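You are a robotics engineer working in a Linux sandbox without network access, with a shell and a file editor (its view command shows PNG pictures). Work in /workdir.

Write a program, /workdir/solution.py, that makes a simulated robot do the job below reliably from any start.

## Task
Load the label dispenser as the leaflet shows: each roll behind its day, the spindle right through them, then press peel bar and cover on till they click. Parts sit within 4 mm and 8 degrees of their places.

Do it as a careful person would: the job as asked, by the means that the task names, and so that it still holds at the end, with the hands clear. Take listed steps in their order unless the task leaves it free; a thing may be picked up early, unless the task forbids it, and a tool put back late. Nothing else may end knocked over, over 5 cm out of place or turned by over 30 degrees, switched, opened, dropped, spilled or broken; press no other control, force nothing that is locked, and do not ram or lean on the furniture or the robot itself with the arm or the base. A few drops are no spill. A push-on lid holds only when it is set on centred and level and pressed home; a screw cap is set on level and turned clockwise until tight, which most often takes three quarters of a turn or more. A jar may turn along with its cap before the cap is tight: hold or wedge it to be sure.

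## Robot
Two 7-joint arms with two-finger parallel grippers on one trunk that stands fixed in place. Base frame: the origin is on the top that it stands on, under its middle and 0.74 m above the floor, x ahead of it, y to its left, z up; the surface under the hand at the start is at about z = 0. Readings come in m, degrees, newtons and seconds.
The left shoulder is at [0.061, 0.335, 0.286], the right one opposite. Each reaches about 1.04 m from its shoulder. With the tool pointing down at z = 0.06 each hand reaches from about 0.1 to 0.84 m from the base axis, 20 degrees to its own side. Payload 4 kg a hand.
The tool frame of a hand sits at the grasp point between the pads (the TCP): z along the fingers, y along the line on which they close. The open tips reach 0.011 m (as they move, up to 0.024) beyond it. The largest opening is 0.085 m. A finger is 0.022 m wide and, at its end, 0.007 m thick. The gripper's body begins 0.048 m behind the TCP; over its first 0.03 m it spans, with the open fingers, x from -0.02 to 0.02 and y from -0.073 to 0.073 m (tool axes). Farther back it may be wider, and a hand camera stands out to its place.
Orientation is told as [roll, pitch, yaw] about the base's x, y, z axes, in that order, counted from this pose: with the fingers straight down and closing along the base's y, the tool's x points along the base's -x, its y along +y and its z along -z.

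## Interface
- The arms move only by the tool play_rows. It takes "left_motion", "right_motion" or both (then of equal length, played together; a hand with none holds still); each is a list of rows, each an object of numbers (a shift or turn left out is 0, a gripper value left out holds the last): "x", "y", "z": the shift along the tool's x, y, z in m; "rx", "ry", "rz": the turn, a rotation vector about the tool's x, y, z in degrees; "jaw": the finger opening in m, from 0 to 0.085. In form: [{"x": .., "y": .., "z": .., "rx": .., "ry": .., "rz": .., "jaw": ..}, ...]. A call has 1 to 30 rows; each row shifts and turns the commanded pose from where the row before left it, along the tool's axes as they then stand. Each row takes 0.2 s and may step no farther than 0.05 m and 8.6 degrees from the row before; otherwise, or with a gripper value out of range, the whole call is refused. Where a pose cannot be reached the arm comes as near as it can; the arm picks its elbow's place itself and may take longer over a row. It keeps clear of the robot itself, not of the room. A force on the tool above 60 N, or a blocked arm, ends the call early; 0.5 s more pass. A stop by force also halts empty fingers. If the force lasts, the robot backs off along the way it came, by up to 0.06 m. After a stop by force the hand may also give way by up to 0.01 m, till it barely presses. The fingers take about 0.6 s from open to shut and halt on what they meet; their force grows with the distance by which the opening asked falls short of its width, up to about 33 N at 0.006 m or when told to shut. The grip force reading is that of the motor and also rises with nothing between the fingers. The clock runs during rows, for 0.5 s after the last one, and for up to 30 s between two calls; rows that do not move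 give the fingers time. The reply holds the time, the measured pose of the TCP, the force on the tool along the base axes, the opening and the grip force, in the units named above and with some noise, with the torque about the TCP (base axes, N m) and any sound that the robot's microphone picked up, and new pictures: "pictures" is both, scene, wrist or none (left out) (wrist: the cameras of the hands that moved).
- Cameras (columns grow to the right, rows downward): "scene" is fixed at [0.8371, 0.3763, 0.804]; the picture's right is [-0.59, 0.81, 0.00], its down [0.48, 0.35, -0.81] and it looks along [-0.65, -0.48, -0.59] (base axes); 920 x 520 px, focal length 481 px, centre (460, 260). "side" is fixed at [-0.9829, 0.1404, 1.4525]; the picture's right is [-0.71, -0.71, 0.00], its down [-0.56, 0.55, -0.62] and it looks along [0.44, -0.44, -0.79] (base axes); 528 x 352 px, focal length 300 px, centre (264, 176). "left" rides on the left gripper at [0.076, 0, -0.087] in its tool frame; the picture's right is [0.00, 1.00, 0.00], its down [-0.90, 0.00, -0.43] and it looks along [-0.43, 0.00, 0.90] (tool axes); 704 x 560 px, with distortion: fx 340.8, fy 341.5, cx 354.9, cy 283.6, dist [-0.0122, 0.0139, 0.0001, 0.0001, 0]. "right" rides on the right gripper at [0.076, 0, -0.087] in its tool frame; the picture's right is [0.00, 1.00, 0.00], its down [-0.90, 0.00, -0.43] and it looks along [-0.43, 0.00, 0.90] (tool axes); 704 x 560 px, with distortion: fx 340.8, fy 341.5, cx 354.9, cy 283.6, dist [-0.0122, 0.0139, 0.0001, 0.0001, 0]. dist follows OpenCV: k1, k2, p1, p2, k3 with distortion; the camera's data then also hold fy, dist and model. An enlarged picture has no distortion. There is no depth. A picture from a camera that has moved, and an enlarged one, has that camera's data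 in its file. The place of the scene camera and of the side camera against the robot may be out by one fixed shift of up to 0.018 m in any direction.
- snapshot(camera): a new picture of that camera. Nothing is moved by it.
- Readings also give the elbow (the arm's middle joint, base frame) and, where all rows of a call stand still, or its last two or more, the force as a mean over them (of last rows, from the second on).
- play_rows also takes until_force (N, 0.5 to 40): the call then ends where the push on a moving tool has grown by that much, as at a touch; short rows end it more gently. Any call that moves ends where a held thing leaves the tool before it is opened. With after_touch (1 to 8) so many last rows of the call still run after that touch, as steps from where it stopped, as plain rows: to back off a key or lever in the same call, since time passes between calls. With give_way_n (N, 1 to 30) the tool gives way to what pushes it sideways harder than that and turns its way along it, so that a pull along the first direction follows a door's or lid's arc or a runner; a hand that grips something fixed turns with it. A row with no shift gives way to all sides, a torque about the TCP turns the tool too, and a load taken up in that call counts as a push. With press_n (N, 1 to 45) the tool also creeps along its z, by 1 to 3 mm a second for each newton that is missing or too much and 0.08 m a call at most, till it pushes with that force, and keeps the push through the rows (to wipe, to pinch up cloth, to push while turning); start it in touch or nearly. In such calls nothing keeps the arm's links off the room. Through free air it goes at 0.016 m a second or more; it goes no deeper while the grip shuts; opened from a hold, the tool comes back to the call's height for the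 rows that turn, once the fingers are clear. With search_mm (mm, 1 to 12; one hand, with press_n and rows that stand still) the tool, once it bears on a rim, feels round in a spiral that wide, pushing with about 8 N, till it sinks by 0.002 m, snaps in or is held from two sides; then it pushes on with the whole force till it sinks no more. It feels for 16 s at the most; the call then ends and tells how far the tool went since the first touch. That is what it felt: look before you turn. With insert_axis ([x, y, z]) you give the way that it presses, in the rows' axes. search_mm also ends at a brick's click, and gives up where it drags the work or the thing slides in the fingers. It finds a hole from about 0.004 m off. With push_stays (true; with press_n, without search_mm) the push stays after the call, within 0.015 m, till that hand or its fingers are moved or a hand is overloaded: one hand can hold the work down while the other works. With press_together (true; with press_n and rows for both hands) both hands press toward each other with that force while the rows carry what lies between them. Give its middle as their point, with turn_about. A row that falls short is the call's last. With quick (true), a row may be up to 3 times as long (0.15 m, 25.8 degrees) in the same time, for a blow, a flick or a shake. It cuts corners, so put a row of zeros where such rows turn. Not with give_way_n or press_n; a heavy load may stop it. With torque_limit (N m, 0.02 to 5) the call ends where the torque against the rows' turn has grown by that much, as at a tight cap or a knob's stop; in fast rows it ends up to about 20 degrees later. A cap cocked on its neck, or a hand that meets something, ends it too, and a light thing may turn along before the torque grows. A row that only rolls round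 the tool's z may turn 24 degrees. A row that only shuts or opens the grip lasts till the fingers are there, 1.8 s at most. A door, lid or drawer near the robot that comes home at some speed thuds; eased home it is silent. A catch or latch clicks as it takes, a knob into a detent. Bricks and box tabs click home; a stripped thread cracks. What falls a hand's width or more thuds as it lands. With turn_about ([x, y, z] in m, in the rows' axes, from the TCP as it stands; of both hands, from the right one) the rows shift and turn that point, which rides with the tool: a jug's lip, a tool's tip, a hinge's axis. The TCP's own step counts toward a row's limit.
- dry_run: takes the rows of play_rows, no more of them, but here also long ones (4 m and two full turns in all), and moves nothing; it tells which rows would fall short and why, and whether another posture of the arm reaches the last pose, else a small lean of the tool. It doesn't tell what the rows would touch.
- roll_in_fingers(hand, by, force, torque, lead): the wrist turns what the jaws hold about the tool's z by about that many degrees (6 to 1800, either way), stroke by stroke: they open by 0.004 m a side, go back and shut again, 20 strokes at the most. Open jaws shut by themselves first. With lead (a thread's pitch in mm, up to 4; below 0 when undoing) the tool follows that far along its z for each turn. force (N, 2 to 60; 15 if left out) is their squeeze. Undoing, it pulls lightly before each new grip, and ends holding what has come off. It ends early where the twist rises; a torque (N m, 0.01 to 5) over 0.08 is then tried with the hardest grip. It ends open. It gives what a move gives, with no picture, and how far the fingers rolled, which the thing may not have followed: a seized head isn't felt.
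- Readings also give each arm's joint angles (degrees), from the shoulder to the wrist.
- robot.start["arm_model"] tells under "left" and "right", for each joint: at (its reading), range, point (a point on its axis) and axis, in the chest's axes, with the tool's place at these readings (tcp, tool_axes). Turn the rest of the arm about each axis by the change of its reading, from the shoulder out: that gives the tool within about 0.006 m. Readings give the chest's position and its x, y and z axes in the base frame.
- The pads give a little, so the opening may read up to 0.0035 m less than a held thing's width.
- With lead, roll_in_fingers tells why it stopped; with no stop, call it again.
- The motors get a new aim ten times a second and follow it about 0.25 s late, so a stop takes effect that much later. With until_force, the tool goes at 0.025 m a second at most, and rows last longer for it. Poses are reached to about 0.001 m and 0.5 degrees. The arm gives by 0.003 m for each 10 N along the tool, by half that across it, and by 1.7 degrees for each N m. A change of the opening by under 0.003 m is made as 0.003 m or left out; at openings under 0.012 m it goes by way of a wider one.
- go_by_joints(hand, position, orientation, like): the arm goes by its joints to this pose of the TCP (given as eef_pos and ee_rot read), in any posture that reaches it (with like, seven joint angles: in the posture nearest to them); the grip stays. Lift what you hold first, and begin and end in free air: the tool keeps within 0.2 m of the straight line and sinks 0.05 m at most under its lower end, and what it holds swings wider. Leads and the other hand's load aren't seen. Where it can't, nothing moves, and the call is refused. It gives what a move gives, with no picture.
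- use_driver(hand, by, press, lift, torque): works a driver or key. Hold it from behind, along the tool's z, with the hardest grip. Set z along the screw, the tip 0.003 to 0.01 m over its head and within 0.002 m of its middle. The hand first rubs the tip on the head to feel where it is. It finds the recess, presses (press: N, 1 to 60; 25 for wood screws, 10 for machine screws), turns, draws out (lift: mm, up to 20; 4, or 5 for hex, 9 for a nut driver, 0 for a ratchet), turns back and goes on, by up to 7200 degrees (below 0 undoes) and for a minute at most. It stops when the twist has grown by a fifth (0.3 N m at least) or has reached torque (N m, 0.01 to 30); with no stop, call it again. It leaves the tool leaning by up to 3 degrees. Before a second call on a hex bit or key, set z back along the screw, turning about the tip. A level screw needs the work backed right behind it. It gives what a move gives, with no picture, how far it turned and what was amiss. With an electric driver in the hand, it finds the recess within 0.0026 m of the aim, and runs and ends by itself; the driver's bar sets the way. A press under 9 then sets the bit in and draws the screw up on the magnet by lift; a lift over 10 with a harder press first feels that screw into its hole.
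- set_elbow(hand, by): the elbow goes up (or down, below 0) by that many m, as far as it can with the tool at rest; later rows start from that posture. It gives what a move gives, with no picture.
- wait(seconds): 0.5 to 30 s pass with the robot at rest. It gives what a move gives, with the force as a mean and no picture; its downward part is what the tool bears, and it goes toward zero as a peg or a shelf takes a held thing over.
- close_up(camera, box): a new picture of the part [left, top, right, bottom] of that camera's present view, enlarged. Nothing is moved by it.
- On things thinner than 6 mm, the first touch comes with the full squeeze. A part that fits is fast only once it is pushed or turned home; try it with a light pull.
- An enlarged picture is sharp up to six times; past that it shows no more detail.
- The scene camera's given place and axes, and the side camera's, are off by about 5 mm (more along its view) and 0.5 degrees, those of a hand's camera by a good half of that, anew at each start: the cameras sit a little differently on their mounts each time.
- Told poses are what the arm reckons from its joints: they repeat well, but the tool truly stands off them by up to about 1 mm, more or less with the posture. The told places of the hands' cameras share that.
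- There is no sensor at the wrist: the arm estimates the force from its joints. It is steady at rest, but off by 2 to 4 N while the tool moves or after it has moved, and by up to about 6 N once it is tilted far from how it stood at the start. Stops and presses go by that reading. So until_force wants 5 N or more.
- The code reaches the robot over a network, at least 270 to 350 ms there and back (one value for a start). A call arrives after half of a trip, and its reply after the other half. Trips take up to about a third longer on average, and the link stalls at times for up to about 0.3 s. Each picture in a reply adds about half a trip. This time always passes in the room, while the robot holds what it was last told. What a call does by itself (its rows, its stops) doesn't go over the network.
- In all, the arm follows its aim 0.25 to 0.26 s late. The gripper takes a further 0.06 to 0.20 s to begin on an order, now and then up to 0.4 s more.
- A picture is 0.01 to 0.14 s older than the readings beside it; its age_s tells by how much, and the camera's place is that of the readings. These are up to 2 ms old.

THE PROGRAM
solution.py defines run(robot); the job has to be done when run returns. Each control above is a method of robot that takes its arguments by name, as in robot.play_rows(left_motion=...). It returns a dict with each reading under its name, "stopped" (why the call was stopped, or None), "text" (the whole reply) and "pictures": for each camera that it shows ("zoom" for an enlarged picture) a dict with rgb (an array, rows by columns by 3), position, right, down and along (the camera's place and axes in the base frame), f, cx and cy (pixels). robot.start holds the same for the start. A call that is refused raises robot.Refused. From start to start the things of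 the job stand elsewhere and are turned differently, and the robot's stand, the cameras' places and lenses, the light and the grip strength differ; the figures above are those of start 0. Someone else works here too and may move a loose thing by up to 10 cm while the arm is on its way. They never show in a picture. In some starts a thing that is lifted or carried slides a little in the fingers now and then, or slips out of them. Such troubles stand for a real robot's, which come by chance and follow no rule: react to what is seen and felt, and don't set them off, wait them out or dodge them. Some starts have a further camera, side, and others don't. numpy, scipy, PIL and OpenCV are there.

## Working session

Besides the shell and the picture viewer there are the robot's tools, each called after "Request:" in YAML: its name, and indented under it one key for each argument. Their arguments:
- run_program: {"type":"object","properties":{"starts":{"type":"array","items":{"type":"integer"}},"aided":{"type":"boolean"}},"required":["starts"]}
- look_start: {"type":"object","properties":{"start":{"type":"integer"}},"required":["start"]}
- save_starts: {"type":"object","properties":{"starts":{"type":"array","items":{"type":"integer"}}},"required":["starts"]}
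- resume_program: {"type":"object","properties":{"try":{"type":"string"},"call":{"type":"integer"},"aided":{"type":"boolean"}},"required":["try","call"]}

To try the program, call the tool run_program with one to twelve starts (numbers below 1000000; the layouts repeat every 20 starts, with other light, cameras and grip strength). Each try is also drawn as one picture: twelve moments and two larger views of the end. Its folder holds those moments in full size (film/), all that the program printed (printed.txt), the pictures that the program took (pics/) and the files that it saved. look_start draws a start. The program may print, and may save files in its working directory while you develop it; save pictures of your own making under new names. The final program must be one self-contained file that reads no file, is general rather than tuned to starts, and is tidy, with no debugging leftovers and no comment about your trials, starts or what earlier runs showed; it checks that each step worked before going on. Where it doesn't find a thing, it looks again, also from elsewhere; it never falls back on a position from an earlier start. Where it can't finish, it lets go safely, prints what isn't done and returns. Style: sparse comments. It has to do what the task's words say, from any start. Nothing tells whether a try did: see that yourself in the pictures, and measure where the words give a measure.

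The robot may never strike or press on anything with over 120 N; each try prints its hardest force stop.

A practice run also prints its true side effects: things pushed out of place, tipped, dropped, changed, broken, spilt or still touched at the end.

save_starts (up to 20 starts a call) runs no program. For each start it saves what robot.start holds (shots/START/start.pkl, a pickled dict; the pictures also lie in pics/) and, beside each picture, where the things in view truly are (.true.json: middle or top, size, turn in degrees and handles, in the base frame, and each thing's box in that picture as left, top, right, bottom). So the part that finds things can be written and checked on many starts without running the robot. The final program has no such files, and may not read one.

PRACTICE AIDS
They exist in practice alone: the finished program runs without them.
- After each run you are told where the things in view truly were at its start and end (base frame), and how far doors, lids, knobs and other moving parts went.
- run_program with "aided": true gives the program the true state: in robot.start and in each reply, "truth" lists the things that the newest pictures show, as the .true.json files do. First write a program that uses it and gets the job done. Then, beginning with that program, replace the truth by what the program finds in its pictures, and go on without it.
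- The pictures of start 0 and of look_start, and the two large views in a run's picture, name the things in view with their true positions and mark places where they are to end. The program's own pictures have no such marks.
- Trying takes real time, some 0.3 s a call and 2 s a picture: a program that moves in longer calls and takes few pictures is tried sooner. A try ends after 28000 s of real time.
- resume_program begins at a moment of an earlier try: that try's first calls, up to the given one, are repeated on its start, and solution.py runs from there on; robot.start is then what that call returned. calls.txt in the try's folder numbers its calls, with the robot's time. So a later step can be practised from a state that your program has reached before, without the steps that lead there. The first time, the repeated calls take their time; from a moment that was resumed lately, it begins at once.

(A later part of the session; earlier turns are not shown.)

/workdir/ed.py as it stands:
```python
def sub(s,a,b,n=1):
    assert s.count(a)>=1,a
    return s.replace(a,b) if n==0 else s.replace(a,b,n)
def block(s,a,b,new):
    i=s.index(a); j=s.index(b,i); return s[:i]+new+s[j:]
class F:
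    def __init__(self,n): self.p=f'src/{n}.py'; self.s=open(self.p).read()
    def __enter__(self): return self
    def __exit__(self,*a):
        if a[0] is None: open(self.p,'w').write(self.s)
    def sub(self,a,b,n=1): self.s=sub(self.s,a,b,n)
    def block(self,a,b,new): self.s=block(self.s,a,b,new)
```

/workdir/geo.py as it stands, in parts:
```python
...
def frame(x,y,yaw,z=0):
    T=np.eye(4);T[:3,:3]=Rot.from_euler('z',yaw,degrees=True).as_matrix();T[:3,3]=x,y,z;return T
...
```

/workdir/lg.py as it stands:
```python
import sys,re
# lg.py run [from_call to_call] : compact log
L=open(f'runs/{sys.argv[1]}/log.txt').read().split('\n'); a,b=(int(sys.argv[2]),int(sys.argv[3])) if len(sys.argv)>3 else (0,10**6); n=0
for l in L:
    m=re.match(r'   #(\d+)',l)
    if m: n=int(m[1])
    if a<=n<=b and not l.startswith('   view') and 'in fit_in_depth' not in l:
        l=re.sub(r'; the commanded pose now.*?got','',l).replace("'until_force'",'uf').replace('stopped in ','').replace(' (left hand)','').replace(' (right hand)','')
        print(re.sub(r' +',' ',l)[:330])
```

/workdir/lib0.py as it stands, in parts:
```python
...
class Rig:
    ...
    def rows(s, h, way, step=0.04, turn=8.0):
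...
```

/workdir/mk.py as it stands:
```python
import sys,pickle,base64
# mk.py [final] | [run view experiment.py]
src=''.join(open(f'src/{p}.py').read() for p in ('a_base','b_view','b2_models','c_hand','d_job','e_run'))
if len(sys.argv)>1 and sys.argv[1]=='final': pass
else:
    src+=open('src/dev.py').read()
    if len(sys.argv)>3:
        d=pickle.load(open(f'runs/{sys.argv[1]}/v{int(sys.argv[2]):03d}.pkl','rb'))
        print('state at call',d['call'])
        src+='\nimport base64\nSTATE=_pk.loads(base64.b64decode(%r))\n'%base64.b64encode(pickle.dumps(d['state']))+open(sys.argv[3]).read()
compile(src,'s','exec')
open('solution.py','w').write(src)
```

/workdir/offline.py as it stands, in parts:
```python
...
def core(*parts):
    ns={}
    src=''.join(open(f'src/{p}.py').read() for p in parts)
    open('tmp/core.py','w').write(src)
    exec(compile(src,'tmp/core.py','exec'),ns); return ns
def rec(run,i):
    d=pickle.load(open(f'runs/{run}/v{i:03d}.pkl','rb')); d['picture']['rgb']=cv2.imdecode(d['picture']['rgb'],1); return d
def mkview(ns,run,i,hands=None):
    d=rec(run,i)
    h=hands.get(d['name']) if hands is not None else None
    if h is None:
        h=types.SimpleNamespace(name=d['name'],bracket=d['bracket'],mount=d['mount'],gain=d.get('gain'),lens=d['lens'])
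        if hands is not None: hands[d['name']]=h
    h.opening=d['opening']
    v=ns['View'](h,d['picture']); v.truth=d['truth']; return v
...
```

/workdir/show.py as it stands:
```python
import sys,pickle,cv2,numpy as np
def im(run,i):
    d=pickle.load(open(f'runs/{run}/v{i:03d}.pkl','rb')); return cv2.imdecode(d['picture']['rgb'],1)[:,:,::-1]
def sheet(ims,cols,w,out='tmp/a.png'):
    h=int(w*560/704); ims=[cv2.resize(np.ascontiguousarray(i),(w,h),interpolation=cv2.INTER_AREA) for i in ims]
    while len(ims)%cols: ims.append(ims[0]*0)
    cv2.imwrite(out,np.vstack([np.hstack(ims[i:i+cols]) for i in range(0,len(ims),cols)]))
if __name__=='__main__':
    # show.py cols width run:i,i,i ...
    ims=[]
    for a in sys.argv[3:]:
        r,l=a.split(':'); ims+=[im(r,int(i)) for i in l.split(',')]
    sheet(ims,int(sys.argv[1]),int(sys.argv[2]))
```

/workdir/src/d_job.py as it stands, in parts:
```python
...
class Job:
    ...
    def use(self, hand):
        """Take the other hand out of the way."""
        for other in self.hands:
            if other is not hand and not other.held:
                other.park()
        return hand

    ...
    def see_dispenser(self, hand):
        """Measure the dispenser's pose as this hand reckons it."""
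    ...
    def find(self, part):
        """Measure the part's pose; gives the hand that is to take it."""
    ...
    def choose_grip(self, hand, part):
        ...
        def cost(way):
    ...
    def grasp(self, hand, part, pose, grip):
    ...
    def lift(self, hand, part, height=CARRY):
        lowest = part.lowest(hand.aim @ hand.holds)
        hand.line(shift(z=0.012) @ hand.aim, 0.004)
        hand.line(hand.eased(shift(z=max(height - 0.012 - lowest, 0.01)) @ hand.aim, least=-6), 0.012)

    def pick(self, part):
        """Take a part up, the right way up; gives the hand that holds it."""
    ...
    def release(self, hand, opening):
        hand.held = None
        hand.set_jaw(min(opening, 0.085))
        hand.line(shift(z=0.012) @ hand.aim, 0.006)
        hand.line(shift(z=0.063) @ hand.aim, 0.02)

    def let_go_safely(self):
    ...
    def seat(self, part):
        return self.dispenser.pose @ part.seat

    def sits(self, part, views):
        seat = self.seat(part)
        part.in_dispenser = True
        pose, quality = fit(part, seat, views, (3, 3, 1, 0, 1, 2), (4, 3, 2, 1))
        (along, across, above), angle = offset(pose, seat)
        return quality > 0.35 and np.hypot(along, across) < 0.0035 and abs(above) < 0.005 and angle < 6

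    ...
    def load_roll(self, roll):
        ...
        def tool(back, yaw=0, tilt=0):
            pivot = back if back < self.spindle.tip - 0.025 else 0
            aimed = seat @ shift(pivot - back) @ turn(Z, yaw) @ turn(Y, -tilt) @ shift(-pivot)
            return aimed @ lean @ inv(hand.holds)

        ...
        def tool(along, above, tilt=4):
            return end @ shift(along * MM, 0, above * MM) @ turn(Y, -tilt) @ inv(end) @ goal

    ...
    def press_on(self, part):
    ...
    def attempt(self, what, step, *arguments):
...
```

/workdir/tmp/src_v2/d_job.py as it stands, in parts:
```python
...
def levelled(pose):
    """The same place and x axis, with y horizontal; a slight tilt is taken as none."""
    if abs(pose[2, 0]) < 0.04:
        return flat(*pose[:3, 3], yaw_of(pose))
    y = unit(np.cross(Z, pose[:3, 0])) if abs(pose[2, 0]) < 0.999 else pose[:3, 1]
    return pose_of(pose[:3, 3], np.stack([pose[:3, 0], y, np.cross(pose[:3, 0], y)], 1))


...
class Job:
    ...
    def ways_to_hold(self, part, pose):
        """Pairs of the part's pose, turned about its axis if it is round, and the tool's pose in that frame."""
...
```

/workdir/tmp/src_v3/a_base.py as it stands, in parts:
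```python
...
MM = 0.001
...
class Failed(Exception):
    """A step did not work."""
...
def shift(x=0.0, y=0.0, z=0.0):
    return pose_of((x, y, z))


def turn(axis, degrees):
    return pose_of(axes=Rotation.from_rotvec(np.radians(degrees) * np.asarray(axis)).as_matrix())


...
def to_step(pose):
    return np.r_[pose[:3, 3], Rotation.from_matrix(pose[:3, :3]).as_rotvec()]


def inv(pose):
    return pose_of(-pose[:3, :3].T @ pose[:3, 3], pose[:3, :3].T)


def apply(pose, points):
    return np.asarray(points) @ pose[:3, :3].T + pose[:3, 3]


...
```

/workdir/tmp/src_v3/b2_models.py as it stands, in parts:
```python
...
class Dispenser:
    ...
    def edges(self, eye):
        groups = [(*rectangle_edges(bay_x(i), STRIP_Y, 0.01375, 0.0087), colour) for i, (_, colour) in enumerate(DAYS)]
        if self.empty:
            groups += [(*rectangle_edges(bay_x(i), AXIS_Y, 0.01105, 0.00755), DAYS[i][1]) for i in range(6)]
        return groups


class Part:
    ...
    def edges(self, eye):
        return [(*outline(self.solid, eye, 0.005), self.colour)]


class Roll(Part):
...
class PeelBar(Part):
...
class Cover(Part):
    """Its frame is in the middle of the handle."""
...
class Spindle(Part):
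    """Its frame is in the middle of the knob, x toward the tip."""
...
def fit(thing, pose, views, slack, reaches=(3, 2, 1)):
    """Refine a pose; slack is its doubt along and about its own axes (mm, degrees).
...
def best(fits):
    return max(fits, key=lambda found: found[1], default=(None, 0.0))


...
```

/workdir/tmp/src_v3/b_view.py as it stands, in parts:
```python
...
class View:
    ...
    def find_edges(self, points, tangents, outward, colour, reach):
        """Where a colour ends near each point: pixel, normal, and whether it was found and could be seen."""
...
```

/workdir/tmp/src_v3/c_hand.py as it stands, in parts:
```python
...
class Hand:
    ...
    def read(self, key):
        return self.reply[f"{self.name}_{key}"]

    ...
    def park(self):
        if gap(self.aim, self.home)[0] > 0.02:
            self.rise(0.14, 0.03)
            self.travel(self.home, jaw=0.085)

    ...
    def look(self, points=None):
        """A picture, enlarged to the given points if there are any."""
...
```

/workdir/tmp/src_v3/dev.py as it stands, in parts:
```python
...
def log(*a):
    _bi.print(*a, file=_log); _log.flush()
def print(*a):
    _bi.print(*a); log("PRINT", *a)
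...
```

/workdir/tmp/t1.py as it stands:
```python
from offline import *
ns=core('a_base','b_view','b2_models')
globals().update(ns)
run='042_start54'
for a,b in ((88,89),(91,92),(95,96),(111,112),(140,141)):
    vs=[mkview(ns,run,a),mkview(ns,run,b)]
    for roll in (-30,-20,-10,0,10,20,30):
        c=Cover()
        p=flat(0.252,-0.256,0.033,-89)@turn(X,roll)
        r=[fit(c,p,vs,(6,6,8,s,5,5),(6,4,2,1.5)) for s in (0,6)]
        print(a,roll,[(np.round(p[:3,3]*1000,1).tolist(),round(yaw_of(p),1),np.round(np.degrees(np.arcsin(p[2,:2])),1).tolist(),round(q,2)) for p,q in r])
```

```bash
cd /workdir && echo $PYTHONPATH; PYTHONPATH=.:$PYTHONPATH python3 tmp/t1.py
```

```text
88 -30 [([258.5, -254.0, 33.9], np.float64(-89.4), [4.1, -29.9], np.float64(0.62)), ([258.6, -253.9, 33.4], np.float64(-90.1), [1.5, -35.6], np.float64(0.64))]
88 -20 [([258.3, -253.8, 34.3], np.float64(-92.2), [1.1, -20.0], np.float64(0.5)), ([258.3, -254.1, 33.1], np.float64(-89.2), [2.1, 9.3], np.float64(0.81))]
88 -10 [([258.3, -253.9, 34.0], np.float64(-93.5), [0.9, -10.0], np.float64(0.52)), ([258.2, -253.9, 33.6], np.float64(-91.2), [1.0, -26.0], np.float64(0.57))]
88 0 [([258.7, -253.9, 33.7], np.float64(-89.7), [0.5, 0.0], np.float64(0.62)), ([258.1, -254.1, 33.0], np.float64(-89.7), [1.8, 13.8], np.float64(0.91))]
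88 10 [([258.2, -254.1, 33.1], np.float64(-89.8), [1.2, 10.0], np.float64(0.86)), ([258.0, -254.1, 33.0], np.float64(-89.7), [1.8, 15.1], np.float64(0.92))]
88 20 [([258.0, -254.1, 33.0], np.float64(-89.8), [1.1, 20.0], np.float64(0.94)), ([258.0, -254.1, 33.0], np.float64(-89.9), [1.2, 16.7], np.float64(0.91))]
88 30 [([257.9, -254.1, 32.8], np.float64(-89.1), [2.7, 30.0], np.float64(0.83)), ([258.0, -254.1, 33.0], np.float64(-89.7), [1.8, 18.8], np.float64(0.93))]
91 -30 [([258.6, -253.9, 33.8], np.float64(-89.5), [3.7, -29.9], np.float64(0.64)), ([258.6, -253.7, 34.0], np.float64(-90.3), [2.1, -29.5], np.float64(0.63))]
91 -20 [([258.5, -253.7, 34.1], np.float64(-92.2), [1.0, -20.0], np.float64(0.56)), ([258.3, -254.1, 32.7], np.float64(-89.1), [2.4, 9.9], np.float64(0.82))]
91 -10 [([258.5, -253.8, 33.5], np.float64(-93.6), [0.4, -10.0], np.float64(0.5)), ([258.7, -253.7, 34.8], np.float64(-90.8), [1.4, -25.7], np.float64(0.67))]
91 0 [([259.0, -253.8, 33.6], np.float64(-89.7), [1.5, 0.0], np.float64(0.55)), ([258.2, -254.0, 32.8], np.float64(-89.7), [1.8, 13.4], np.float64(0.94))]
91 10 [([258.3, -254.0, 32.9], np.float64(-89.7), [1.7, 10.0], np.float64(0.86)), ([258.1, -254.0, 32.7], np.float64(-89.7), [1.8, 14.6], np.float64(0.94))]
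91 20 [([258.1, -254.1, 32.7], np.float64(-89.4), [1.9, 20.0], np.float64(0.98)), ([258.1, -254.1, 32.7], np.float64(-89.6), [1.9, 16.2], np.float64(0.97))]
91 30 [([258.0, -254.1, 32.6], np.float64(-89.0), [2.9, 30.0], np.float64(0.84)), ([258.1, -254.1, 32.7], np.float64(-89.5), [1.9, 18.6], np.float64(0.99))]
95 -30 [([258.3, -254.0, 33.5], np.float64(-89.3), [4.4, -29.9], np.float64(0.64)), ([258.3, -254.0, 32.8], np.float64(-89.3), [4.3, -34.8], np.float64(0.65))]
95 -20 [([258.2, -253.9, 33.6], np.float64(-92.7), [0.1, -20.0], np.float64(0.52)), ([258.1, -254.1, 32.8], np.float64(-89.1), [2.3, 9.9], np.float64(0.82))]
95 -10 [([258.3, -253.8, 33.8], np.float64(-93.4), [1.2, -10.0], np.float64(0.51)), ([258.3, -253.7, 34.5], np.float64(-90.8), [2.0, -25.7], np.float64(0.59))]
95 0 [([258.7, -253.8, 33.7], np.float64(-89.7), [0.8, 0.0], np.float64(0.59)), ([257.9, -254.1, 32.7], np.float64(-89.5), [1.9, 13.3], np.float64(0.95))]
95 10 [([258.1, -254.0, 33.0], np.float64(-89.7), [0.9, 10.0], np.float64(0.86)), ([257.9, -254.1, 32.7], np.float64(-89.6), [2.0, 14.8], np.float64(0.96))]
95 20 [([257.8, -254.1, 32.6], np.float64(-89.3), [2.1, 20.0], np.float64(0.97)), ([257.8, -254.1, 32.7], np.float64(-89.6), [2.0, 16.2], np.float64(0.95))]
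95 30 [([257.8, -254.1, 32.7], np.float64(-88.9), [3.2, 29.9], np.float64(0.84)), ([257.8, -254.1, 32.6], np.float64(-89.4), [2.2, 19.2], np.float64(0.95))]
111 -30 [([253.4, -255.2, 33.8], np.float64(-88.8), [4.0, -29.9], np.float64(0.63)), ([253.6, -255.4, 32.6], np.float64(-87.6), [5.5, -42.1], np.float64(0.76))]
111 -20 [([253.5, -255.0, 34.2], np.float64(-92.2), [1.4, -20.0], np.float64(0.52)), ([253.5, -255.3, 32.8], np.float64(-88.1), [4.9, -36.9], np.float64(0.66))]
111 -10 [([253.4, -255.1, 33.6], np.float64(-92.8), [0.8, -10.0], np.float64(0.53)), ([253.0, -255.3, 32.8], np.float64(-88.8), [1.5, 13.2], np.float64(1.0))]
111 0 [([253.9, -255.1, 33.4], np.float64(-88.7), [1.4, -0.0], np.float64(0.63)), ([252.9, -255.3, 32.7], np.float64(-88.7), [1.6, 14.1], np.float64(1.0))]
111 10 [([253.1, -255.2, 32.9], np.float64(-88.8), [1.5, 10.0], np.float64(0.95)), ([252.9, -255.3, 32.7], np.float64(-88.7), [1.6, 15.1], np.float64(1.0))]
111 20 [([252.9, -255.3, 32.6], np.float64(-88.5), [1.8, 20.0], np.float64(0.98)), ([252.9, -255.3, 32.7], np.float64(-88.7), [1.7, 16.2], np.float64(1.0))]
111 30 [([252.7, -255.3, 32.6], np.float64(-88.1), [3.1, 29.9], np.float64(0.9)), ([252.9, -255.3, 32.7], np.float64(-88.6), [1.8, 18.2], np.float64(0.99))]
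140 -30 [([248.5, -256.7, 33.2], np.float64(-88.8), [4.0, -29.9], np.float64(0.63)), ([248.7, -256.9, 32.4], np.float64(-87.0), [5.1, -44.0], np.float64(0.77))]
140 -20 [([248.5, -256.6, 33.5], np.float64(-92.0), [1.5, -20.0], np.float64(0.54)), ([248.5, -256.8, 32.5], np.float64(-87.6), [4.4, -38.0], np.float64(0.68))]
140 -10 [([248.6, -256.6, 33.2], np.float64(-91.6), [1.2, -10.0], np.float64(0.47)), ([248.0, -256.8, 32.3], np.float64(-87.9), [1.9, 12.3], np.float64(0.98))]
140 0 [([248.8, -256.6, 33.0], np.float64(-88.0), [1.3, -0.0], np.float64(0.61)), ([247.9, -256.9, 32.3], np.float64(-87.9), [1.9, 13.5], np.float64(0.98))]
140 10 [([248.1, -256.8, 32.4], np.float64(-88.0), [1.7, 10.0], np.float64(0.93)), ([247.9, -256.9, 32.2], np.float64(-87.9), [2.0, 14.9], np.float64(0.99))]
140 20 [([247.8, -256.9, 32.2], np.float64(-87.8), [2.1, 20.0], np.float64(0.98)), ([247.9, -256.9, 32.3], np.float64(-87.9), [2.0, 17.0], np.float64(0.99))]
140 30 [([247.7, -256.9, 32.2], np.float64(-87.5), [3.2, 29.9], np.float64(0.93)), ([247.9, -256.9, 32.2], np.float64(-87.9), [2.0, 18.8], np.float64(0.99))]
```

```bash
cd /workdir && cat > tmp/t2.py <<'E'
from offline import *
import glob,re,sys,time
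ns=core('a_base','b_view','b2_models')
globals().update(ns)
def hold(run,i):
    d=rec(run,i); v=mkview(ns,run,i); h=d['state']['hands'][d['name']]
    name=h['held']
    part={**{Roll(k).name:Roll(k) for k in range(7)},'cover':Cover(),'peel bar':PeelBar(),'spindle':Spindle()}[name]
    holds=h['holds']
    def search(slides, tilts, slack, asides=(0,)):
        return best(fit(part, v.tool @ shift(aside * MM, 0, slide * MM) @ holds @ turn(Y, tilt), [v],
                        (4, 1, 3, 0, slack, 0.5), (4, 3, 2, 1)) for slide, tilt, aside in product(slides, tilts, asides))
    out=[search((0,4,8,12),(0,),0),search((0,4,8,12),(0,),4)]
    t=time.time()
    if max(out[0][1],out[1][1])<0.85: out.append(search((0, 7, 14, 21), (-48, -36, -24, -12, 12, 24, 36, 48), 8, (-8, 0, 8)))
    print(run,i,name,[(np.round(to_step(inv(v.tool@holds)@p)*[1e3,1e3,1e3,57.3,57.3,57.3])[[0,2,4]].tolist(),round(float(q),2)) for p,q in out],round(time.time()-t,1))
for run in sorted(glob.glob('runs/042_*')):
    for m in re.finditer(r'in check_hold v\[(\d+)\]',open(run+'/log.txt').read()):
        hold(run[5:],int(m.group(1)))
E
python3 tmp/t2.py > tmp/o.txt; grep -c . tmp/o.txt; grep -v ' 0.0$' tmp/o.txt
```

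```text
89
042_start54 56 Sunday roll [([-2.0, -11.0, -0.0], 0.16), ([-4.0, -12.0, -4.0], 0.18), ([-2.0, 6.0, 1.0], 0.64)] 2.4
042_start54 62 Sunday roll [([-1.0, 0.0, 0.0], 0.85), ([-1.0, 0.0, 0.0], 0.85), ([-1.0, 0.0, 0.0], 0.87)] 2.3
042_start55 56 Sunday roll [([1.0, -5.0, -0.0], 0.73), ([1.0, -5.0, -0.0], 0.74), ([1.0, -6.0, -0.0], 0.75)] 2.4
042_start59 57 Sunday roll [([1.0, -1.0, 0.0], 0.8), ([1.0, -1.0, 0.0], 0.79), ([0.0, -1.0, 0.0], 0.79)] 2.4
042_start76 56 Sunday roll [([-1.0, -0.0, -0.0], 0.84), ([-1.0, 0.0, 0.0], 0.84), ([-1.0, 0.0, 0.0], 0.85)] 2.4
```

```bash
cd /workdir && python3 lg.py 042_start54 185 235 | cut -c1-200 | head -80; python3 show.py 3 520 042_start54:54,55,56,57,62,49
```

```text
 #185 t=361 l [341.6 289.8 82.8] [-0.2, 0.1, 93.2] {uf: 7} F[-0.4, 0.5, -0.7] w68.3 j5 21 -2 134 2 24 76 
fit Sunday roll in grasp v[54]: [342.1 290.1 34.2] yaw -86.12 tilt -0.13 q=0.92 moved [-0.1 0.2 -0.1 0. 0.1 0.1]
 #187 t=364 l [342.8 290. 42.7] [-0.2, 0.1, 93.2] {uf: 7} F[-0.3, 0.2, -1.4] w68.3 j6 28 -1 136 3 15 76 
fit Sunday roll in grasp v[55]: [342.3 289.7 34.3] yaw -86.15 tilt -0.17 q=0.91 moved [ 0.3 0.2 0.1 -0. 0. -0. ]
 #189 t=366 l [343. 290. 42.8] [-0.2, 0.1, 93.2] F[-0.2, 0.9, -1.9] w51.5 j6 28 -1 136 3 15 76 
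 #190 t=367 l [343.2 289.4 54.5] [-0.3, 0.1, 93.2] F[0.6, 0.7, -2.0] w51.5 j6 26 -2 135 2 17 76 
 #191 t=369 l [342. 289.8 105. ] [-0.2, 0.1, 93.3] F[-1.2, 1.7, -2.0] w51.5 j4 17 -3 132 2 29 76 
 #192 t=374 l [281.2 -59.6 105.3] [-0.3, 0.7, 88.6] F[0.5, 1.3, -1.9] w51.3 j56 32 -5 103 4 43 27 
fit Sunday roll in check_hold v[56]: [282.1 -58.9 103.6] yaw -91.09 tilt -0.57 slid [-1.9 0.8 6.4 -0. 0.9 -0.4]
fit dispenser in check_dispenser v[56]: [257.8 31.2 7.5] yaw -90.21 tilt 0.00 q=0.86 moved [-0.7 0.2 -0.1 0. 0. -0. ]
 #194 t=378 l [282.4 -59.6 91.7] [-0.3, 1.2, 89.2] F[0.1, 0.4, -2.0] w51.3 j55 33 -5 104 4 40 26 
 #195 t=382 l [281.8 -60.5 44.8] [-0.3, 1.2, 89.1] {uf: 6} F[-1.4, 2.0, 0.0] w51.3 j56 39 -5 106 5 33 25 row 12: TOUCH
 #196 t=383 l [281.9 -60.6 44.8] [-0.3, 1.3, 89.2] {uf: 6} F[-0.1, 1.9, 0.5] w51.3 j56 39 -5 106 5 33 25 row 2: TOUCH
PRINT Sunday roll: it does not go down into its bay
 #197 t=385 l [282.7 -60.8 114.9] [-0.4, 1.3, 89.2] F[1.0, -0.8, -2.0] w51.3 j55 31 -6 103 4 44 26 
 #198 t=390 l [343.5 288.1 113.4] [-0.2, 1.2, 93.4] F[-0.4, -0.4, -0.8] w51.3 j2 16 -4 131 0 31 78 
 #199 t=394 l [343. 287.8 35.2] [-0.1, 1.2, 93.3] {uf: 7} F[-0.7, -0.7, 3.4] w51.3 j4 30 -3 136 2 13 77 
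 #200 t=396 l [342.7 287.8 35.2] [-0.2, 1.2, 93.3] F[1.0, -0.2, -0.4] w62.3 j4 30 -3 136 2 13 76 
 #201 t=397 l [344.3 287.9 46.5] [-0.3, 1.2, 93.3] F[2.1, 0.2, -0.9] w62.3 j3 28 -3 135 2 15 77 
 #202 t=398 l [344.3 288.3 109.3] [-0.3, 1.2, 93.3] F[0.1, 0.7, -1.7] w62.3 j1 17 -6 131 1 30 77 
 #203 t=400 l [343.1 288.2 139.6] [-0.3, 1.2, 93.4] F[-1.2, 0.2, -1.4] w62.3 j1 12 -6 129 0 37 78 
 #204 t=403 l [245.8 36.6 166.5] [3.1, 15.7, 90.8] F[-0.5, 0.3, -1.1] w85.1 j25 12 -23 126 -13 32 52 
fit dispenser in see_dispenser v[57]: [257.5 30.5 7.9] yaw -90.18 tilt 0.00 q=0.97 moved [ 0.7 -0.3 -0.1 0. 0. 0. ]
 #206 t=407 l [344.1 259.7 159.5] [0.1, -2.1, 89.8] F[-0.2, -0.5, -1.0] w85.1 j7 11 -10 125 5 43 69 
fit Sunday roll in inspect v[58]: [343.4 288.4 34.3] yaw -86.28 tilt -0.21 q=0.91 moved [ 1.4 1. -0. -0. 0. -0.1]
 #208 t=409 l [344.3 320.1 159.1] [0.1, 25.7, 89.9] F[1.1, 0.1, 1.0] w85.1 j-39 18 -19 125 -24 49 128 
fit Sunday roll in inspect v[58, 59]: [343.5 288.3 34.5] yaw -86.35 tilt -0.26 rolled 0 q=0.87
 #210 t=416 l [343.5 287.8 117.3] [0.1, 0.2, 93.3] F[0.9, 0.9, -1.5] w68.3 j4 16 -4 130 1 33 76 
 #211 t=418 l [344. 288.1 82.2] [0.1, 0.2, 93.3] {uf: 7} F[0.7, -0.4, -1.5] w68.3 j5 21 -3 133 2 24 76 
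fit Sunday roll in grasp v[60]: [343.6 288.4 34.2] yaw -86.30 tilt -0.11 q=0.92 moved [-0.1 0.2 -0.3 -0. 0.1 0. ]
 #213 t=421 l [344. 287.3 42.1] [0.1, 0.2, 93.3] {uf: 7} F[0.8, -0.1, -0.4] w68.3 j6 28 -2 135 3 15 75 
fit Sunday roll in grasp v[61]: [343.9 288.2 34.1] yaw -86.27 tilt -0.15 q=0.90 moved [ 0.2 0.3 -0.1 -0. 0. 0. ]
 #215 t=423 l [344.2 287.2 42.1] [0.1, 0.3, 93.3] F[0.0, 0.2, -1.4] w51.5 j6 29 -2 135 3 15 75 
 #216 t=424 l [343.9 288.1 54. ] [0.1, 0.3, 93.3] F[0.7, -0.6, -1.4] w51.5 j5 26 -3 135 3 18 75 
 #217 t=426 l [343.8 288.2 104. ] [0.1, 0.3, 93.3] F[-0.5, 1.7, -1.9] w51.5 j3 18 -4 131 2 30 76 
 #218 t=427 l [344.4 288.2 106.3] [0.1, 0.3, 93.3] F[-0.3, 1.2, -2.2] w51.5 j3 17 -5 131 2 30 76 
 #219 t=432 l [281.5 -60. 107.4] [0.1, 0.4, 89.0] F[-0.3, 1.2, -1.2] w51.5 j55 32 -6 102 4 44 26 
fit Sunday roll in check_hold v[62]: [282.8 -59.3 99.3] yaw -90.64 tilt 0.00 slid [-1. 0.9 0. -0. -0. -0. ]
fit dispenser in check_dispenser v[62]: [257.4 31.1 7.8] yaw -90.02 tilt 0.00 q=0.86 moved [-0.7 -0.1 -0.1 0. 0. 0.2]
 #221 t=434 l [281.9 -60.8 98.8] [0.1, 0.5, 89.0] F[-1.2, 0.7, -1.1] w51.5 j55 33 -6 103 5 43 26 
 #222 t=437 l [282. -61. 44.6] [0.0, 0.4, 89.0] {uf: 6} F[-0.4, 2.1, 0.9] w51.5 j56 39 -5 105 5 34 26 row 12: TOUCH
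 #223 t=439 l [282. -61. 44.5] [0.1, 0.4, 89.0] F[-0.3, 2.3, 0.1] w62.3 j56 39 -5 105 5 34 26 
 #224 t=440 l [282.2 -61.2 56.4] [0.1, 0.4, 89.0] F[0.6, 0.1, -0.4] w62.3 j56 38 -5 104 5 36 26 
 #225 t=441 l [282. -61.2 119.3] [0.0, 0.5, 89.0] F[1.0, 0.1, -3.6] w62.3 j55 31 -6 101 4 46 26 
 #226 t=444 l [245.4 37.3 166. ] [2.9, 16.1, 90.6] F[0.6, 1.1, 0.1] w85.1 j28 12 -19 127 -16 32 55 
fit dispenser in see_dispenser v[63]: [257.5 30.4 7.7] yaw -90.24 tilt 0.00 q=0.98 moved [ 0.7 0.1 -0.3 0. 0. -0.2]
fit Sunday roll in sits v[63]: [281.7 -60.4 34.8] yaw -91.19 tilt 0.16 q=0.74 moved [ 0.7 -1.7 -0.2 -0. -0.2 -1. ]
 #228 t=446 l [245.5 35.2 165.6] [3.0, 16.1, 90.6] F[-0.4, 1.3, 0.4] w85.1 j29 12 -19 126 -16 32 55 
fit dispenser in see_dispenser v[64]: [257.4 30.4 7.7] yaw -90.24 tilt 0.00 q=0.98 moved [-0.1 -0.1 -0.3 0. 0. 0. ]
fit Monday roll in sits v[64]: [284.2 118.8 35.9] yaw -90.45 tilt 0.11 q=0.80 moved [ 1.5 0.1 0.9 -0. -0.1 -0.2]
fit Tuesday roll in sits v[64]: [283.9 88.9 35.1] yaw -90.15 tilt 0.57 q=0.90 moved [ 1.5 -0.1 0.1 0. -0.6 0.1]
fit Wednesday roll in sits v[64]: [284.4 59.5 34.6] yaw -90.59 tilt -0.08 q=0.77 moved [ 0.8 0.6 -0.5 0. 0.1 -0.3]
fit Thursday roll in sits v[64]: [281.6 29.7 34.8] yaw -89.04 tilt 0.00 q=0.72 moved [ 0.7 -2.1 -0.2 0. -0. 1.2]
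fit Friday roll in sits v[64]: [281.1 -0.7 35.2] yaw -90.03 tilt -0.16 q=0.76 moved [ 1.1 -2.4 0.2 -0. 0.2 0.2]
fit Saturday roll in sits v[64]: [283.8 -30.5 35.2] yaw -90.29 tilt 0.20 q=0.78 moved [ 0.9 0.3 0.2 -0. -0.2 -0. ]
fit Sunday roll in sits v[64]: [281.6 -60.4 34.8] yaw -91.19 tilt 0.18 q=0.74 moved [ 0.7 -1.7 -0.2 -0. -0.2 -0.9]
 #230 t=448 l [245.7 35.2 166.8] [3.0, 16.1, 90.6] F[1.0, 1.4, -1.5] w85.1 j29 12 -19 126 -16 32 55 
fit dispenser in see_dispenser v[65]: [257.4 30.4 7.8] yaw -90.23 tilt 0.00 q=0.98 moved [ 0. 0. -0.2 0. 0. 0. ]
 #232 t=453 l [453. 449.7 278.2] [0.2, 0.5, 89.6] F[-1.4, 0.4, -1.4] w85.1 j-12 15 7 93 -2 71 110 
 #233 t=456 r [ 357.7 -258.8 266.9] [-13.0, 8.5, -92.3] F[0.6, 1.1, 2.2] w85.1 j-1 11 -5 103 -8 77 87 
 #235 t=459 r [ 385.7 -308.4 171.4] [-29.5, 19.9, -101.4] F[-0.7, 1.6, 1.8] w85.1 j-14 33 -3 98 -15 79 102 
fit spindle in inspect v[67]: [ 314.1 -399.4 15.9] yaw 95.75 tilt 0.53 q=0.93 moved [-0.6 1.5 -0.2 0. -0.3 -0.4]
```

View /workdir/tmp/a.png

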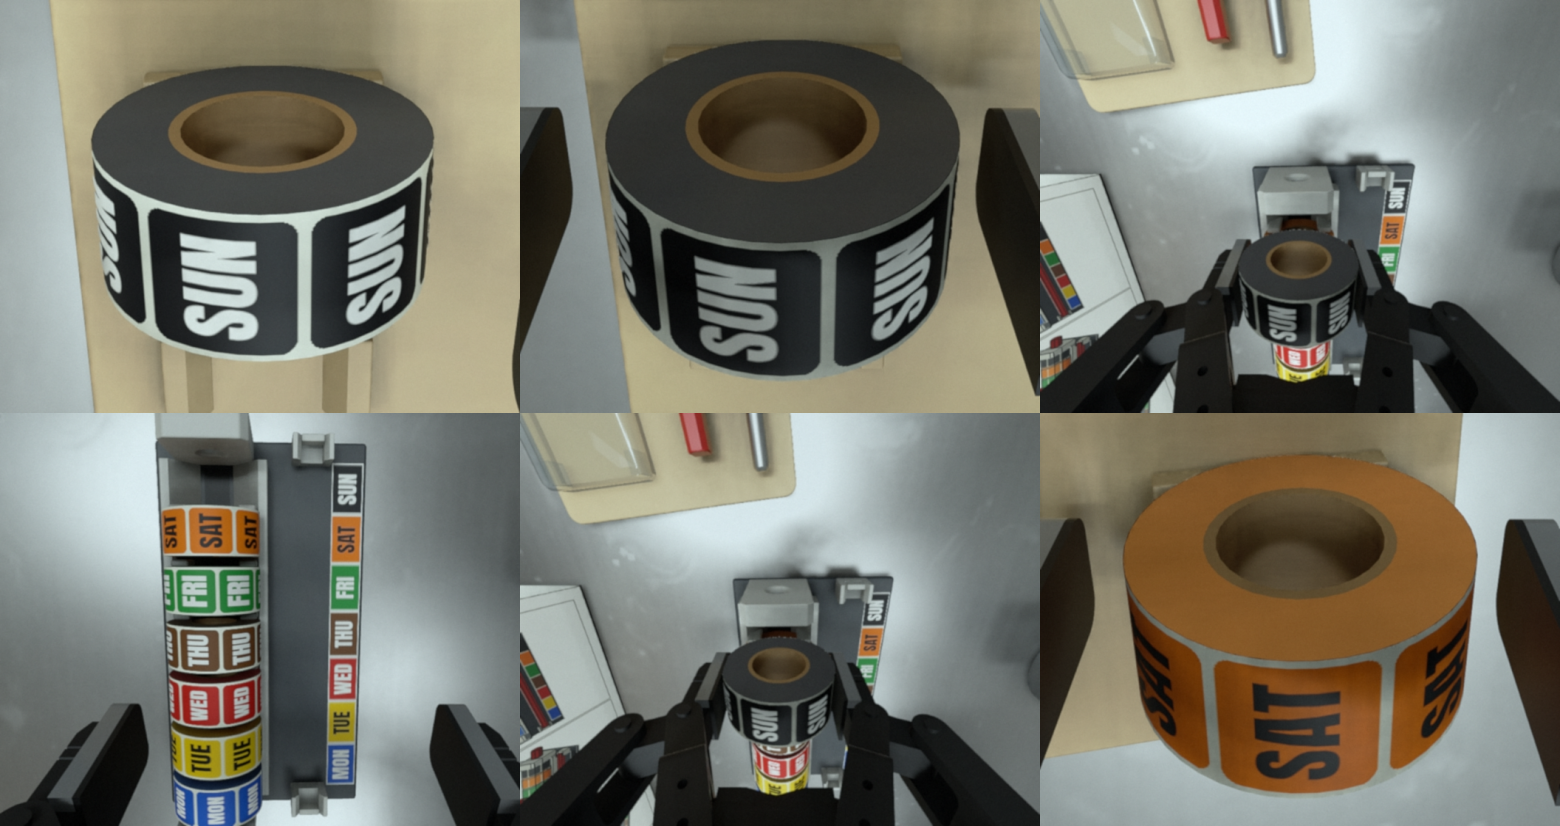

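```bash
cd /workdir && cp -r src tmp/src_v4 && cat > tmp/p.py <<'E'
from ed import F
with F('b2_models') as f:
    f.sub('''    rows, shown = [], 0
    for points, tangents, outward, colour in thing.edges(apply(inv(pose), view.eye)):
        pixels, normals, found, visible = view.find_edges(
            apply(pose, points), tangents @ pose[:3, :3].T, outward @ pose[:3, :3].T, colour, reach)
        rows.append((points[found], pixels[found], normals[found]))
        shown += visible.sum()
''','''    rows, shown = [(np.zeros((0, 3)), np.zeros((0, 2)), np.zeros((0, 2)))], 0
    for points, tangents, outward, colour in thing.edges(apply(inv(pose), view.eye)):
        if len(points):
            pixels, normals, found, visible = view.find_edges(
                apply(pose, points), tangents @ pose[:3, :3].T, outward @ pose[:3, :3].T, colour, reach)
            rows.append((points[found], pixels[found], normals[found]))
            shown += visible.sum()
''')
    f.sub('''            pose = found[0] if found[1] > 0.5 else pose
    return found
''','''            pose = found[0] if found[1] > 0.5 else pose
    if isinstance(part, Cover) and found[1] > 0:  # it may lie canted on something
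        canted = best(fit(part, found[0] @ turn(X, cant), views, (6, 6, 8, 8, 5, 5), (6, 4, 2, 1.5)) for cant in (-15, 15))
        found = canted if canted[1] > found[1] + 0.1 else found
    return found
''')
with F('d_job') as f:
    f.sub('''        part.pose = levelled(pose)
''','''        part.pose = levelled(pose) if abs(pose[2, 1]) < 0.07 else pose
''')
    f.sub('''    def choose_grip(self, hand, part):
        pose = part.pose
''','''    def choose_grip(self, hand, part):
        """The hand (this one if it can reach), the part's pose and the tool's pose in that frame."""
        pose = part.pose
''')
    f.sub('''        way = min(part.ways_to_hold(pose), key=cost)
        if cost(way) == np.inf:
            raise Failed("it lies out of reach")
        return way
''','''        for hand in (hand, self.hands[hand is self.left]):
            way = min(part.ways_to_hold(pose), key=cost)
            if cost(way) < np.inf:
                return self.use(hand), *way
        raise Failed("it lies out of reach")
''')
    f.sub('''        hand = self.find(part)
        self.grasp(hand, part, *self.choose_grip(hand, part))
        self.lift(hand, part)
''','''        hand, pose, grip = self.choose_grip(self.find(part), part)
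        self.grasp(hand, part, pose, grip)
        part.in_dispenser = False
        self.lift(hand, part)
''')
    f.sub('''            self.grasp(hand, spindle, *self.choose_grip(hand, spindle))
''','''            hand, pose, grip = self.choose_grip(hand, spindle)
            self.grasp(hand, spindle, pose, grip)
''')
    f.sub('''        return quality > 0.35 and np.hypot(along, across) < 0.0035 and abs(above) < 0.005 and angle < 6
''','''        return quality > 0.35 and abs(along) < 0.0035 and abs(across) < 0.006 and abs(above) < 0.005 and angle < 6

    def confirm(self, part, hand):
        """Whether a part has been set in and is seen to sit there."""
        part.done = part.done and self.sits(part, [self.see_dispenser(hand)])
        return part.done
''')
    f.sub('''    def load_roll(self, roll):
        hand = self.pick(roll)
''','''    def load_roll(self, roll):
        if self.confirm(roll, self.left):
            return
        hand = self.pick(roll)
''')
    f.sub('''        roll.pose = self.seat(roll)
        self.dispenser.empty = False
        self.release(hand, roll.width + 0.01)
        if not self.sits(roll, [self.see_dispenser(hand)]):
''','''        roll.pose, roll.done, self.dispenser.empty = self.seat(roll), True, False
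        self.release(hand, roll.width + 0.01)
        if not self.confirm(roll, hand):
''')
    f.sub('''    def press_on(self, part):
        hand = self.pick(part)
''','''    def press_on(self, part):
        if self.confirm(part, self.right):
            return
        hand = self.pick(part)
''')
    f.sub('''        part.pose = self.seat(part)
        self.release(hand, part.width + 0.006)
''','''        part.pose, part.done = self.seat(part), fast
        self.release(hand, part.width + 0.006)
''')
    f.sub('''        if not (fast or hand.heard):
            raise Failed("it does not click")
        if not self.sits(part, [self.see_dispenser(hand)]):
''','''            part.done = hand.heard
        if not part.done:
            raise Failed("it does not click")
        if not self.confirm(part, hand):
''')
    f.sub('''                    self.attempt(roll.name, self.load_roll, roll)
                    roll.done = True
''','''                    self.attempt(roll.name, self.load_roll, roll)
''')
    f.sub('''            self.attempt(part.name, self.press_on, part)
            part.done = True
''','''            self.attempt(part.name, self.press_on, part)
''')
    f.sub('''                            (4, 1, 3, 0, slack, 0.5), (4, 3, 2, 1)) for slide, tilt, aside in product(slides, tilts, asides))

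        view = hand.look()
''','''                            (4, 1, 3, cant, slack, 0.5), (4, 3, 2, 1)) for slide, tilt, aside in product(slides, tilts, asides))

        view, cant = hand.look(), 8 * (part is self.cover and hand.opening > part.width + 0.001)
''')
E
python3 tmp/p.py && grep -n "in_dispenser" src/d_job.py && cat > tmp/x.py <<'E'
def experiment(job, robot):
    for h in job.hands: h.aim = h.pose
    job.attempt("cover", job.press_on, job.cover)
    job.let_go_safely(); job.left.park(); job.right.park()
E
python3 mk.py 042_start54 87 tmp/x.py
```

```text
90:        part.in_dispenser = self.inside(part, guess)
98:        part.in_dispenser = self.inside(part, pose)
141:        part.in_dispenser = self.inside(part, pose)
271:        part.in_dispenser = False
311:                if thing is self.spindle and thing.in_dispenser:
332:        part.in_dispenser = True
435:        self.spindle.in_dispenser = True
458:        self.spindle.in_dispenser = False
508:        out = self.find_knob(hand) if spindle.in_dispenser else None
585:        if self.spindle.in_dispenser:
state at call 328
```

Request:
resume_program:
  try: "042_start54"
  call: 328

```text
start 54: the program ran to its end; ended at 670 s after 28 calls; force stops 0; side effects: none; picture: runs/043_start54/film.png
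truly, at the start (base frame, m): label dispenser middle [0.259, 0.054, 0.032], turned -97.0 degrees; monday label roll middle [0.253, 0.312, 0.034], turned 4.0 degrees; tuesday label roll middle [0.345, 0.234, 0.034], turned 4.0 degrees; wednesday label roll middle [0.333, 0.402, 0.034], turned 4.0 degrees; thursday label roll middle [0.257, 0.256, 0.034], turned 4.0 degrees; friday label roll middle [0.337, 0.346, 0.034], turned 4.0 degrees; saturday label roll middle [0.249, 0.368, 0.034], turned 4.0 degrees; sunday label roll middle [0.341, 0.29, 0.034], turned 4.0 degrees; roll spindle middle [0.304, -0.284, 0.021], turned -174.0 degrees; peel bar middle [0.337, -0.279, 0.023], turned -84.0 degrees; dispenser cover middle [0.404, -0.272, 0.025], turned -84.0 degrees; label dispenser leaflet middle [0.541, 0.125, 0.133], turned -91.0 degrees; roll board middle [0.296, 0.315, 0.007], turned -86.0 degrees; parts rest middle [0.362, -0.276, 0.01], turned -84.0 degrees; rinse pipe middle [0.52, 0.4, -0.155], turned -90.0 degrees; pipe rest middle [0.52, 0.4, -0.173], turned -90.0 degrees
truly, at the end (base frame, m): label dispenser middle [0.256, 0.03, 0.032], turned -90.0 degrees; monday label roll middle [0.284, 0.119, 0.036], turned 0.0 degrees; tuesday label roll middle [0.284, 0.089, 0.035], turned 179.0 degrees; wednesday label roll middle [0.283, 0.059, 0.035], turned 179.0 degrees; thursday label roll middle [0.283, 0.029, 0.035], turned 0.0 degrees; friday label roll middle [0.283, -0.001, 0.035], turned 180.0 degrees; saturday label roll middle [0.283, -0.031, 0.035], turned 0.0 degrees; sunday label roll middle [0.283, -0.061, 0.035], turned 180.0 degrees; roll spindle middle [0.283, 0.016, 0.034], turned 180.0 degrees; peel bar middle [0.227, 0.03, 0.023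], turned -91.0 degrees; dispenser cover middle [0.283, 0.03, 0.065], turned -91.0 degrees; green t-shirt middle [0.392, -0.677, 0.044], its own corners (two of the hem, then the upper outer ends) [[0.297, -0.687, 0.005], [0.402, -0.658, 0.002], [0.312, -0.807, 0.012], [0.322, -0.617, 0.001]], the middle of its top edge [0.503, -0.71, 0.005], 12% lying open; parts rest middle [0.363, -0.276, 0.01], turned -84.0 degrees; roll board middle [0.299, 0.315, 0.007], turned -86.0 degrees; label dispenser leaflet middle [0.541, 0.125, 0.133], turned -91.0 degrees; rinse pipe middle [0.52, 0.4, -0.155], turned -90.0 degrees
truly, parts that move: brown delivery carton back wall turns from 90 (shut) to 0 (open) degrees: 178 at the start, 178 to 178 on the way, 178 at the end; brown delivery carton back top flap turns from 90 (shut) to 0 (open) degrees: 0 at the start, 0 to 0 on the way, 0 at the end; brown delivery carton left wall turns from 90 (shut) to 0 (open) degrees: 2 at the start, 2 to 2 on the way, 2 at the end; brown delivery carton left top flap turns from 90 (shut) to 0 (open) degrees: 0 at the start, 0 to 0 on the way, 0 at the end; brown delivery carton left bottom flap turns from 90 (shut) to 0 (open) degrees: 0 at the start, 0 to 0 on the way, 0 at the end; brown delivery carton front bottom flap turns from 90 (shut) to 0 (open) degrees: 0 at the start, 0 to 0 on the way, 0 at the end
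```

```bash
cd /workdir && python3 lg.py 043_start54 | cut -c1-200; python3 mk.py
```

```text
 #3 t=619 r [ 293. -156.5 182.9] [-3.5, -3.9, -89.8] F[-1.9, 0.6, 1.9] w85.1 j26 11 -12 119 4 54 48 
fit cover in inspect v[1]: [ 281.6 -213.3 33.3] yaw -90.24 tilt 0.13 q=0.00 moved [0. 0. 0. 0. 0. 0.]
 #5 t=622 r [ 298.2 -267.8 192.8] [-13.9, 20.2, -95.3] F[-1.2, 2.3, 1.3] w85.1 j-18 12 -11 123 -19 61 106 
fit cover in inspect v[1, 2]: [ 258.3 -254. 33.4] yaw -89.77 tilt 1.63 rolled 0 q=0.98
 #7 t=627 r [ 450.1 -450.8 278.8] [-0.1, 0.6, -90.1] F[-0.9, 1.2, 0.8] w85.1 j-21 15 -4 93 0 71 106 
 #8 t=633 l [ 238.6 -252.8 106.2] [-15.4, 1.3, 90.2] F[-0.5, 0.7, -0.7] w77.3 j79 48 -2 72 20 57 -2 
 #9 t=635 l [ 247.9 -252.8 72.4] [-15.4, 1.4, 90.2] {uf: 7} F[-0.6, 0.5, -0.2] w77.3 j78 51 -2 73 21 53 -2 
fit cover in grasp v[3]: [ 259.6 -255.5 36.3] yaw -89.84 tilt 1.60 q=0.83 moved [ 1.5 1.9 2.4 -0. 0. -0.1]
 #11 t=638 l [ 259.6 -255.1 36.4] [-15.4, 1.4, 90.3] {uf: 7} F[-1.0, 0.5, -2.3] w77.3 j77 54 -1 73 21 49 -2 
fit cover in grasp v[4]: [ 259.7 -256. 36.3] yaw -89.60 tilt 1.64 q=0.87 moved [ 0.6 0.2 -0. -0. 0. 0.2]
 #13 t=641 l [ 259.1 -255.4 36.8] [-15.5, 1.4, 90.2] F[-1.8, -0.1, -1.6] w63.3 j77 54 -1 73 21 49 -2 
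 #14 t=642 l [ 259.2 -255.8 49.2] [-15.4, 1.5, 90.2] F[-1.1, 0.3, -2.2] w63.3 j77 53 -2 73 21 50 -2 
 #15 t=644 l [ 259.3 -256. 110. ] [-15.4, 1.4, 90.2] F[0.5, -0.1, -0.6] w63.3 j76 49 -3 70 20 57 0 
 #16 t=646 l [ 281.6 -255.9 109.3] [0.1, -0.3, 89.7] F[1.3, 1.3, -0.8] w63.3 j64 54 -12 58 10 68 15 
 #17 t=650 l [282.1 32. 110.1] [0.0, -0.3, 89.7] F[0.1, -0.3, -3.1] w63.3 j42 26 -13 116 10 38 27 
fit cover in check_hold v[5]: [282.9 31.4 109.1] yaw -90.24 tilt -0.20 slid [-1.7 0.8 -0.5 0. -0. -0. ]
fit dispenser in check_dispenser v[5]: [257.5 30.9 8. ] yaw -90.13 tilt 0.00 q=1.00 moved [0.2 1.1 0. 0. 0. 0. ]
 #19 t=652 l [282.3 29.9 97.7] [0.0, -0.3, 89.6] F[0.1, -0.7, -0.9] w63.3 j43 27 -13 116 10 36 26 
 #20 t=654 l [283. 29.5 78.1] [-0.1, 0.6, 89.7] {uf: 8} F[1.1, 0.3, 4.1] w63.3 j43 29 -12 118 11 32 25 
 #21 t=657 l [283.3 28.5 72.2] [-0.3, 0.0, 89.6] {uf: 30} F[-2.5, 3.6, 28.7] w62.8 j44 30 -12 118 12 31 24 heard: snap
 #22 t=659 l [283.2 28.5 72.3] [-0.3, 0.0, 89.6] F[1.7, -2.3, -2.0] w62.8 j44 30 -12 118 12 31 24 
 #23 t=660 l [282.1 30.3 71.9] [0.2, 0.0, 89.6] F[0.0, 0.1, -0.7] w69.2 j43 30 -12 118 11 32 25 
 #24 t=661 l [282.6 30.3 84.5] [0.2, 0.1, 89.6] F[-1.3, -0.6, -1.8] w69.2 j43 29 -13 117 11 34 26 
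 #25 t=663 l [282.7 30.9 147.2] [0.1, 0.1, 89.6] F[-0.6, 0.0, -0.4] w69.2 j40 22 -16 113 8 45 29 
 #26 t=665 l [244.7 37. 165.4] [2.7, 15.6, 90.8] F[1.7, 0.7, 1.5] w85.1 j23 13 -26 126 -11 31 49 
fit dispenser in see_dispenser v[6]: [257.2 30.8 7.7] yaw -90.23 tilt 0.00 q=0.95 moved [ 0.2 -0.3 -0.3 0. 0. -0.1]
fit cover in sits v[6]: [283.6 30.3 74.3] yaw -90.75 tilt 0.45 q=0.73 moved [ 0.4 0.1 -0.8 -0. -0.4 -0.5]
 #28 t=670 l [449.3 450.1 280.3] [0.2, 0.2, 90.1] F[1.0, -1.7, 0.2] w85.1 j-20 15 -3 93 0 71 106 
cpu 2 s
```

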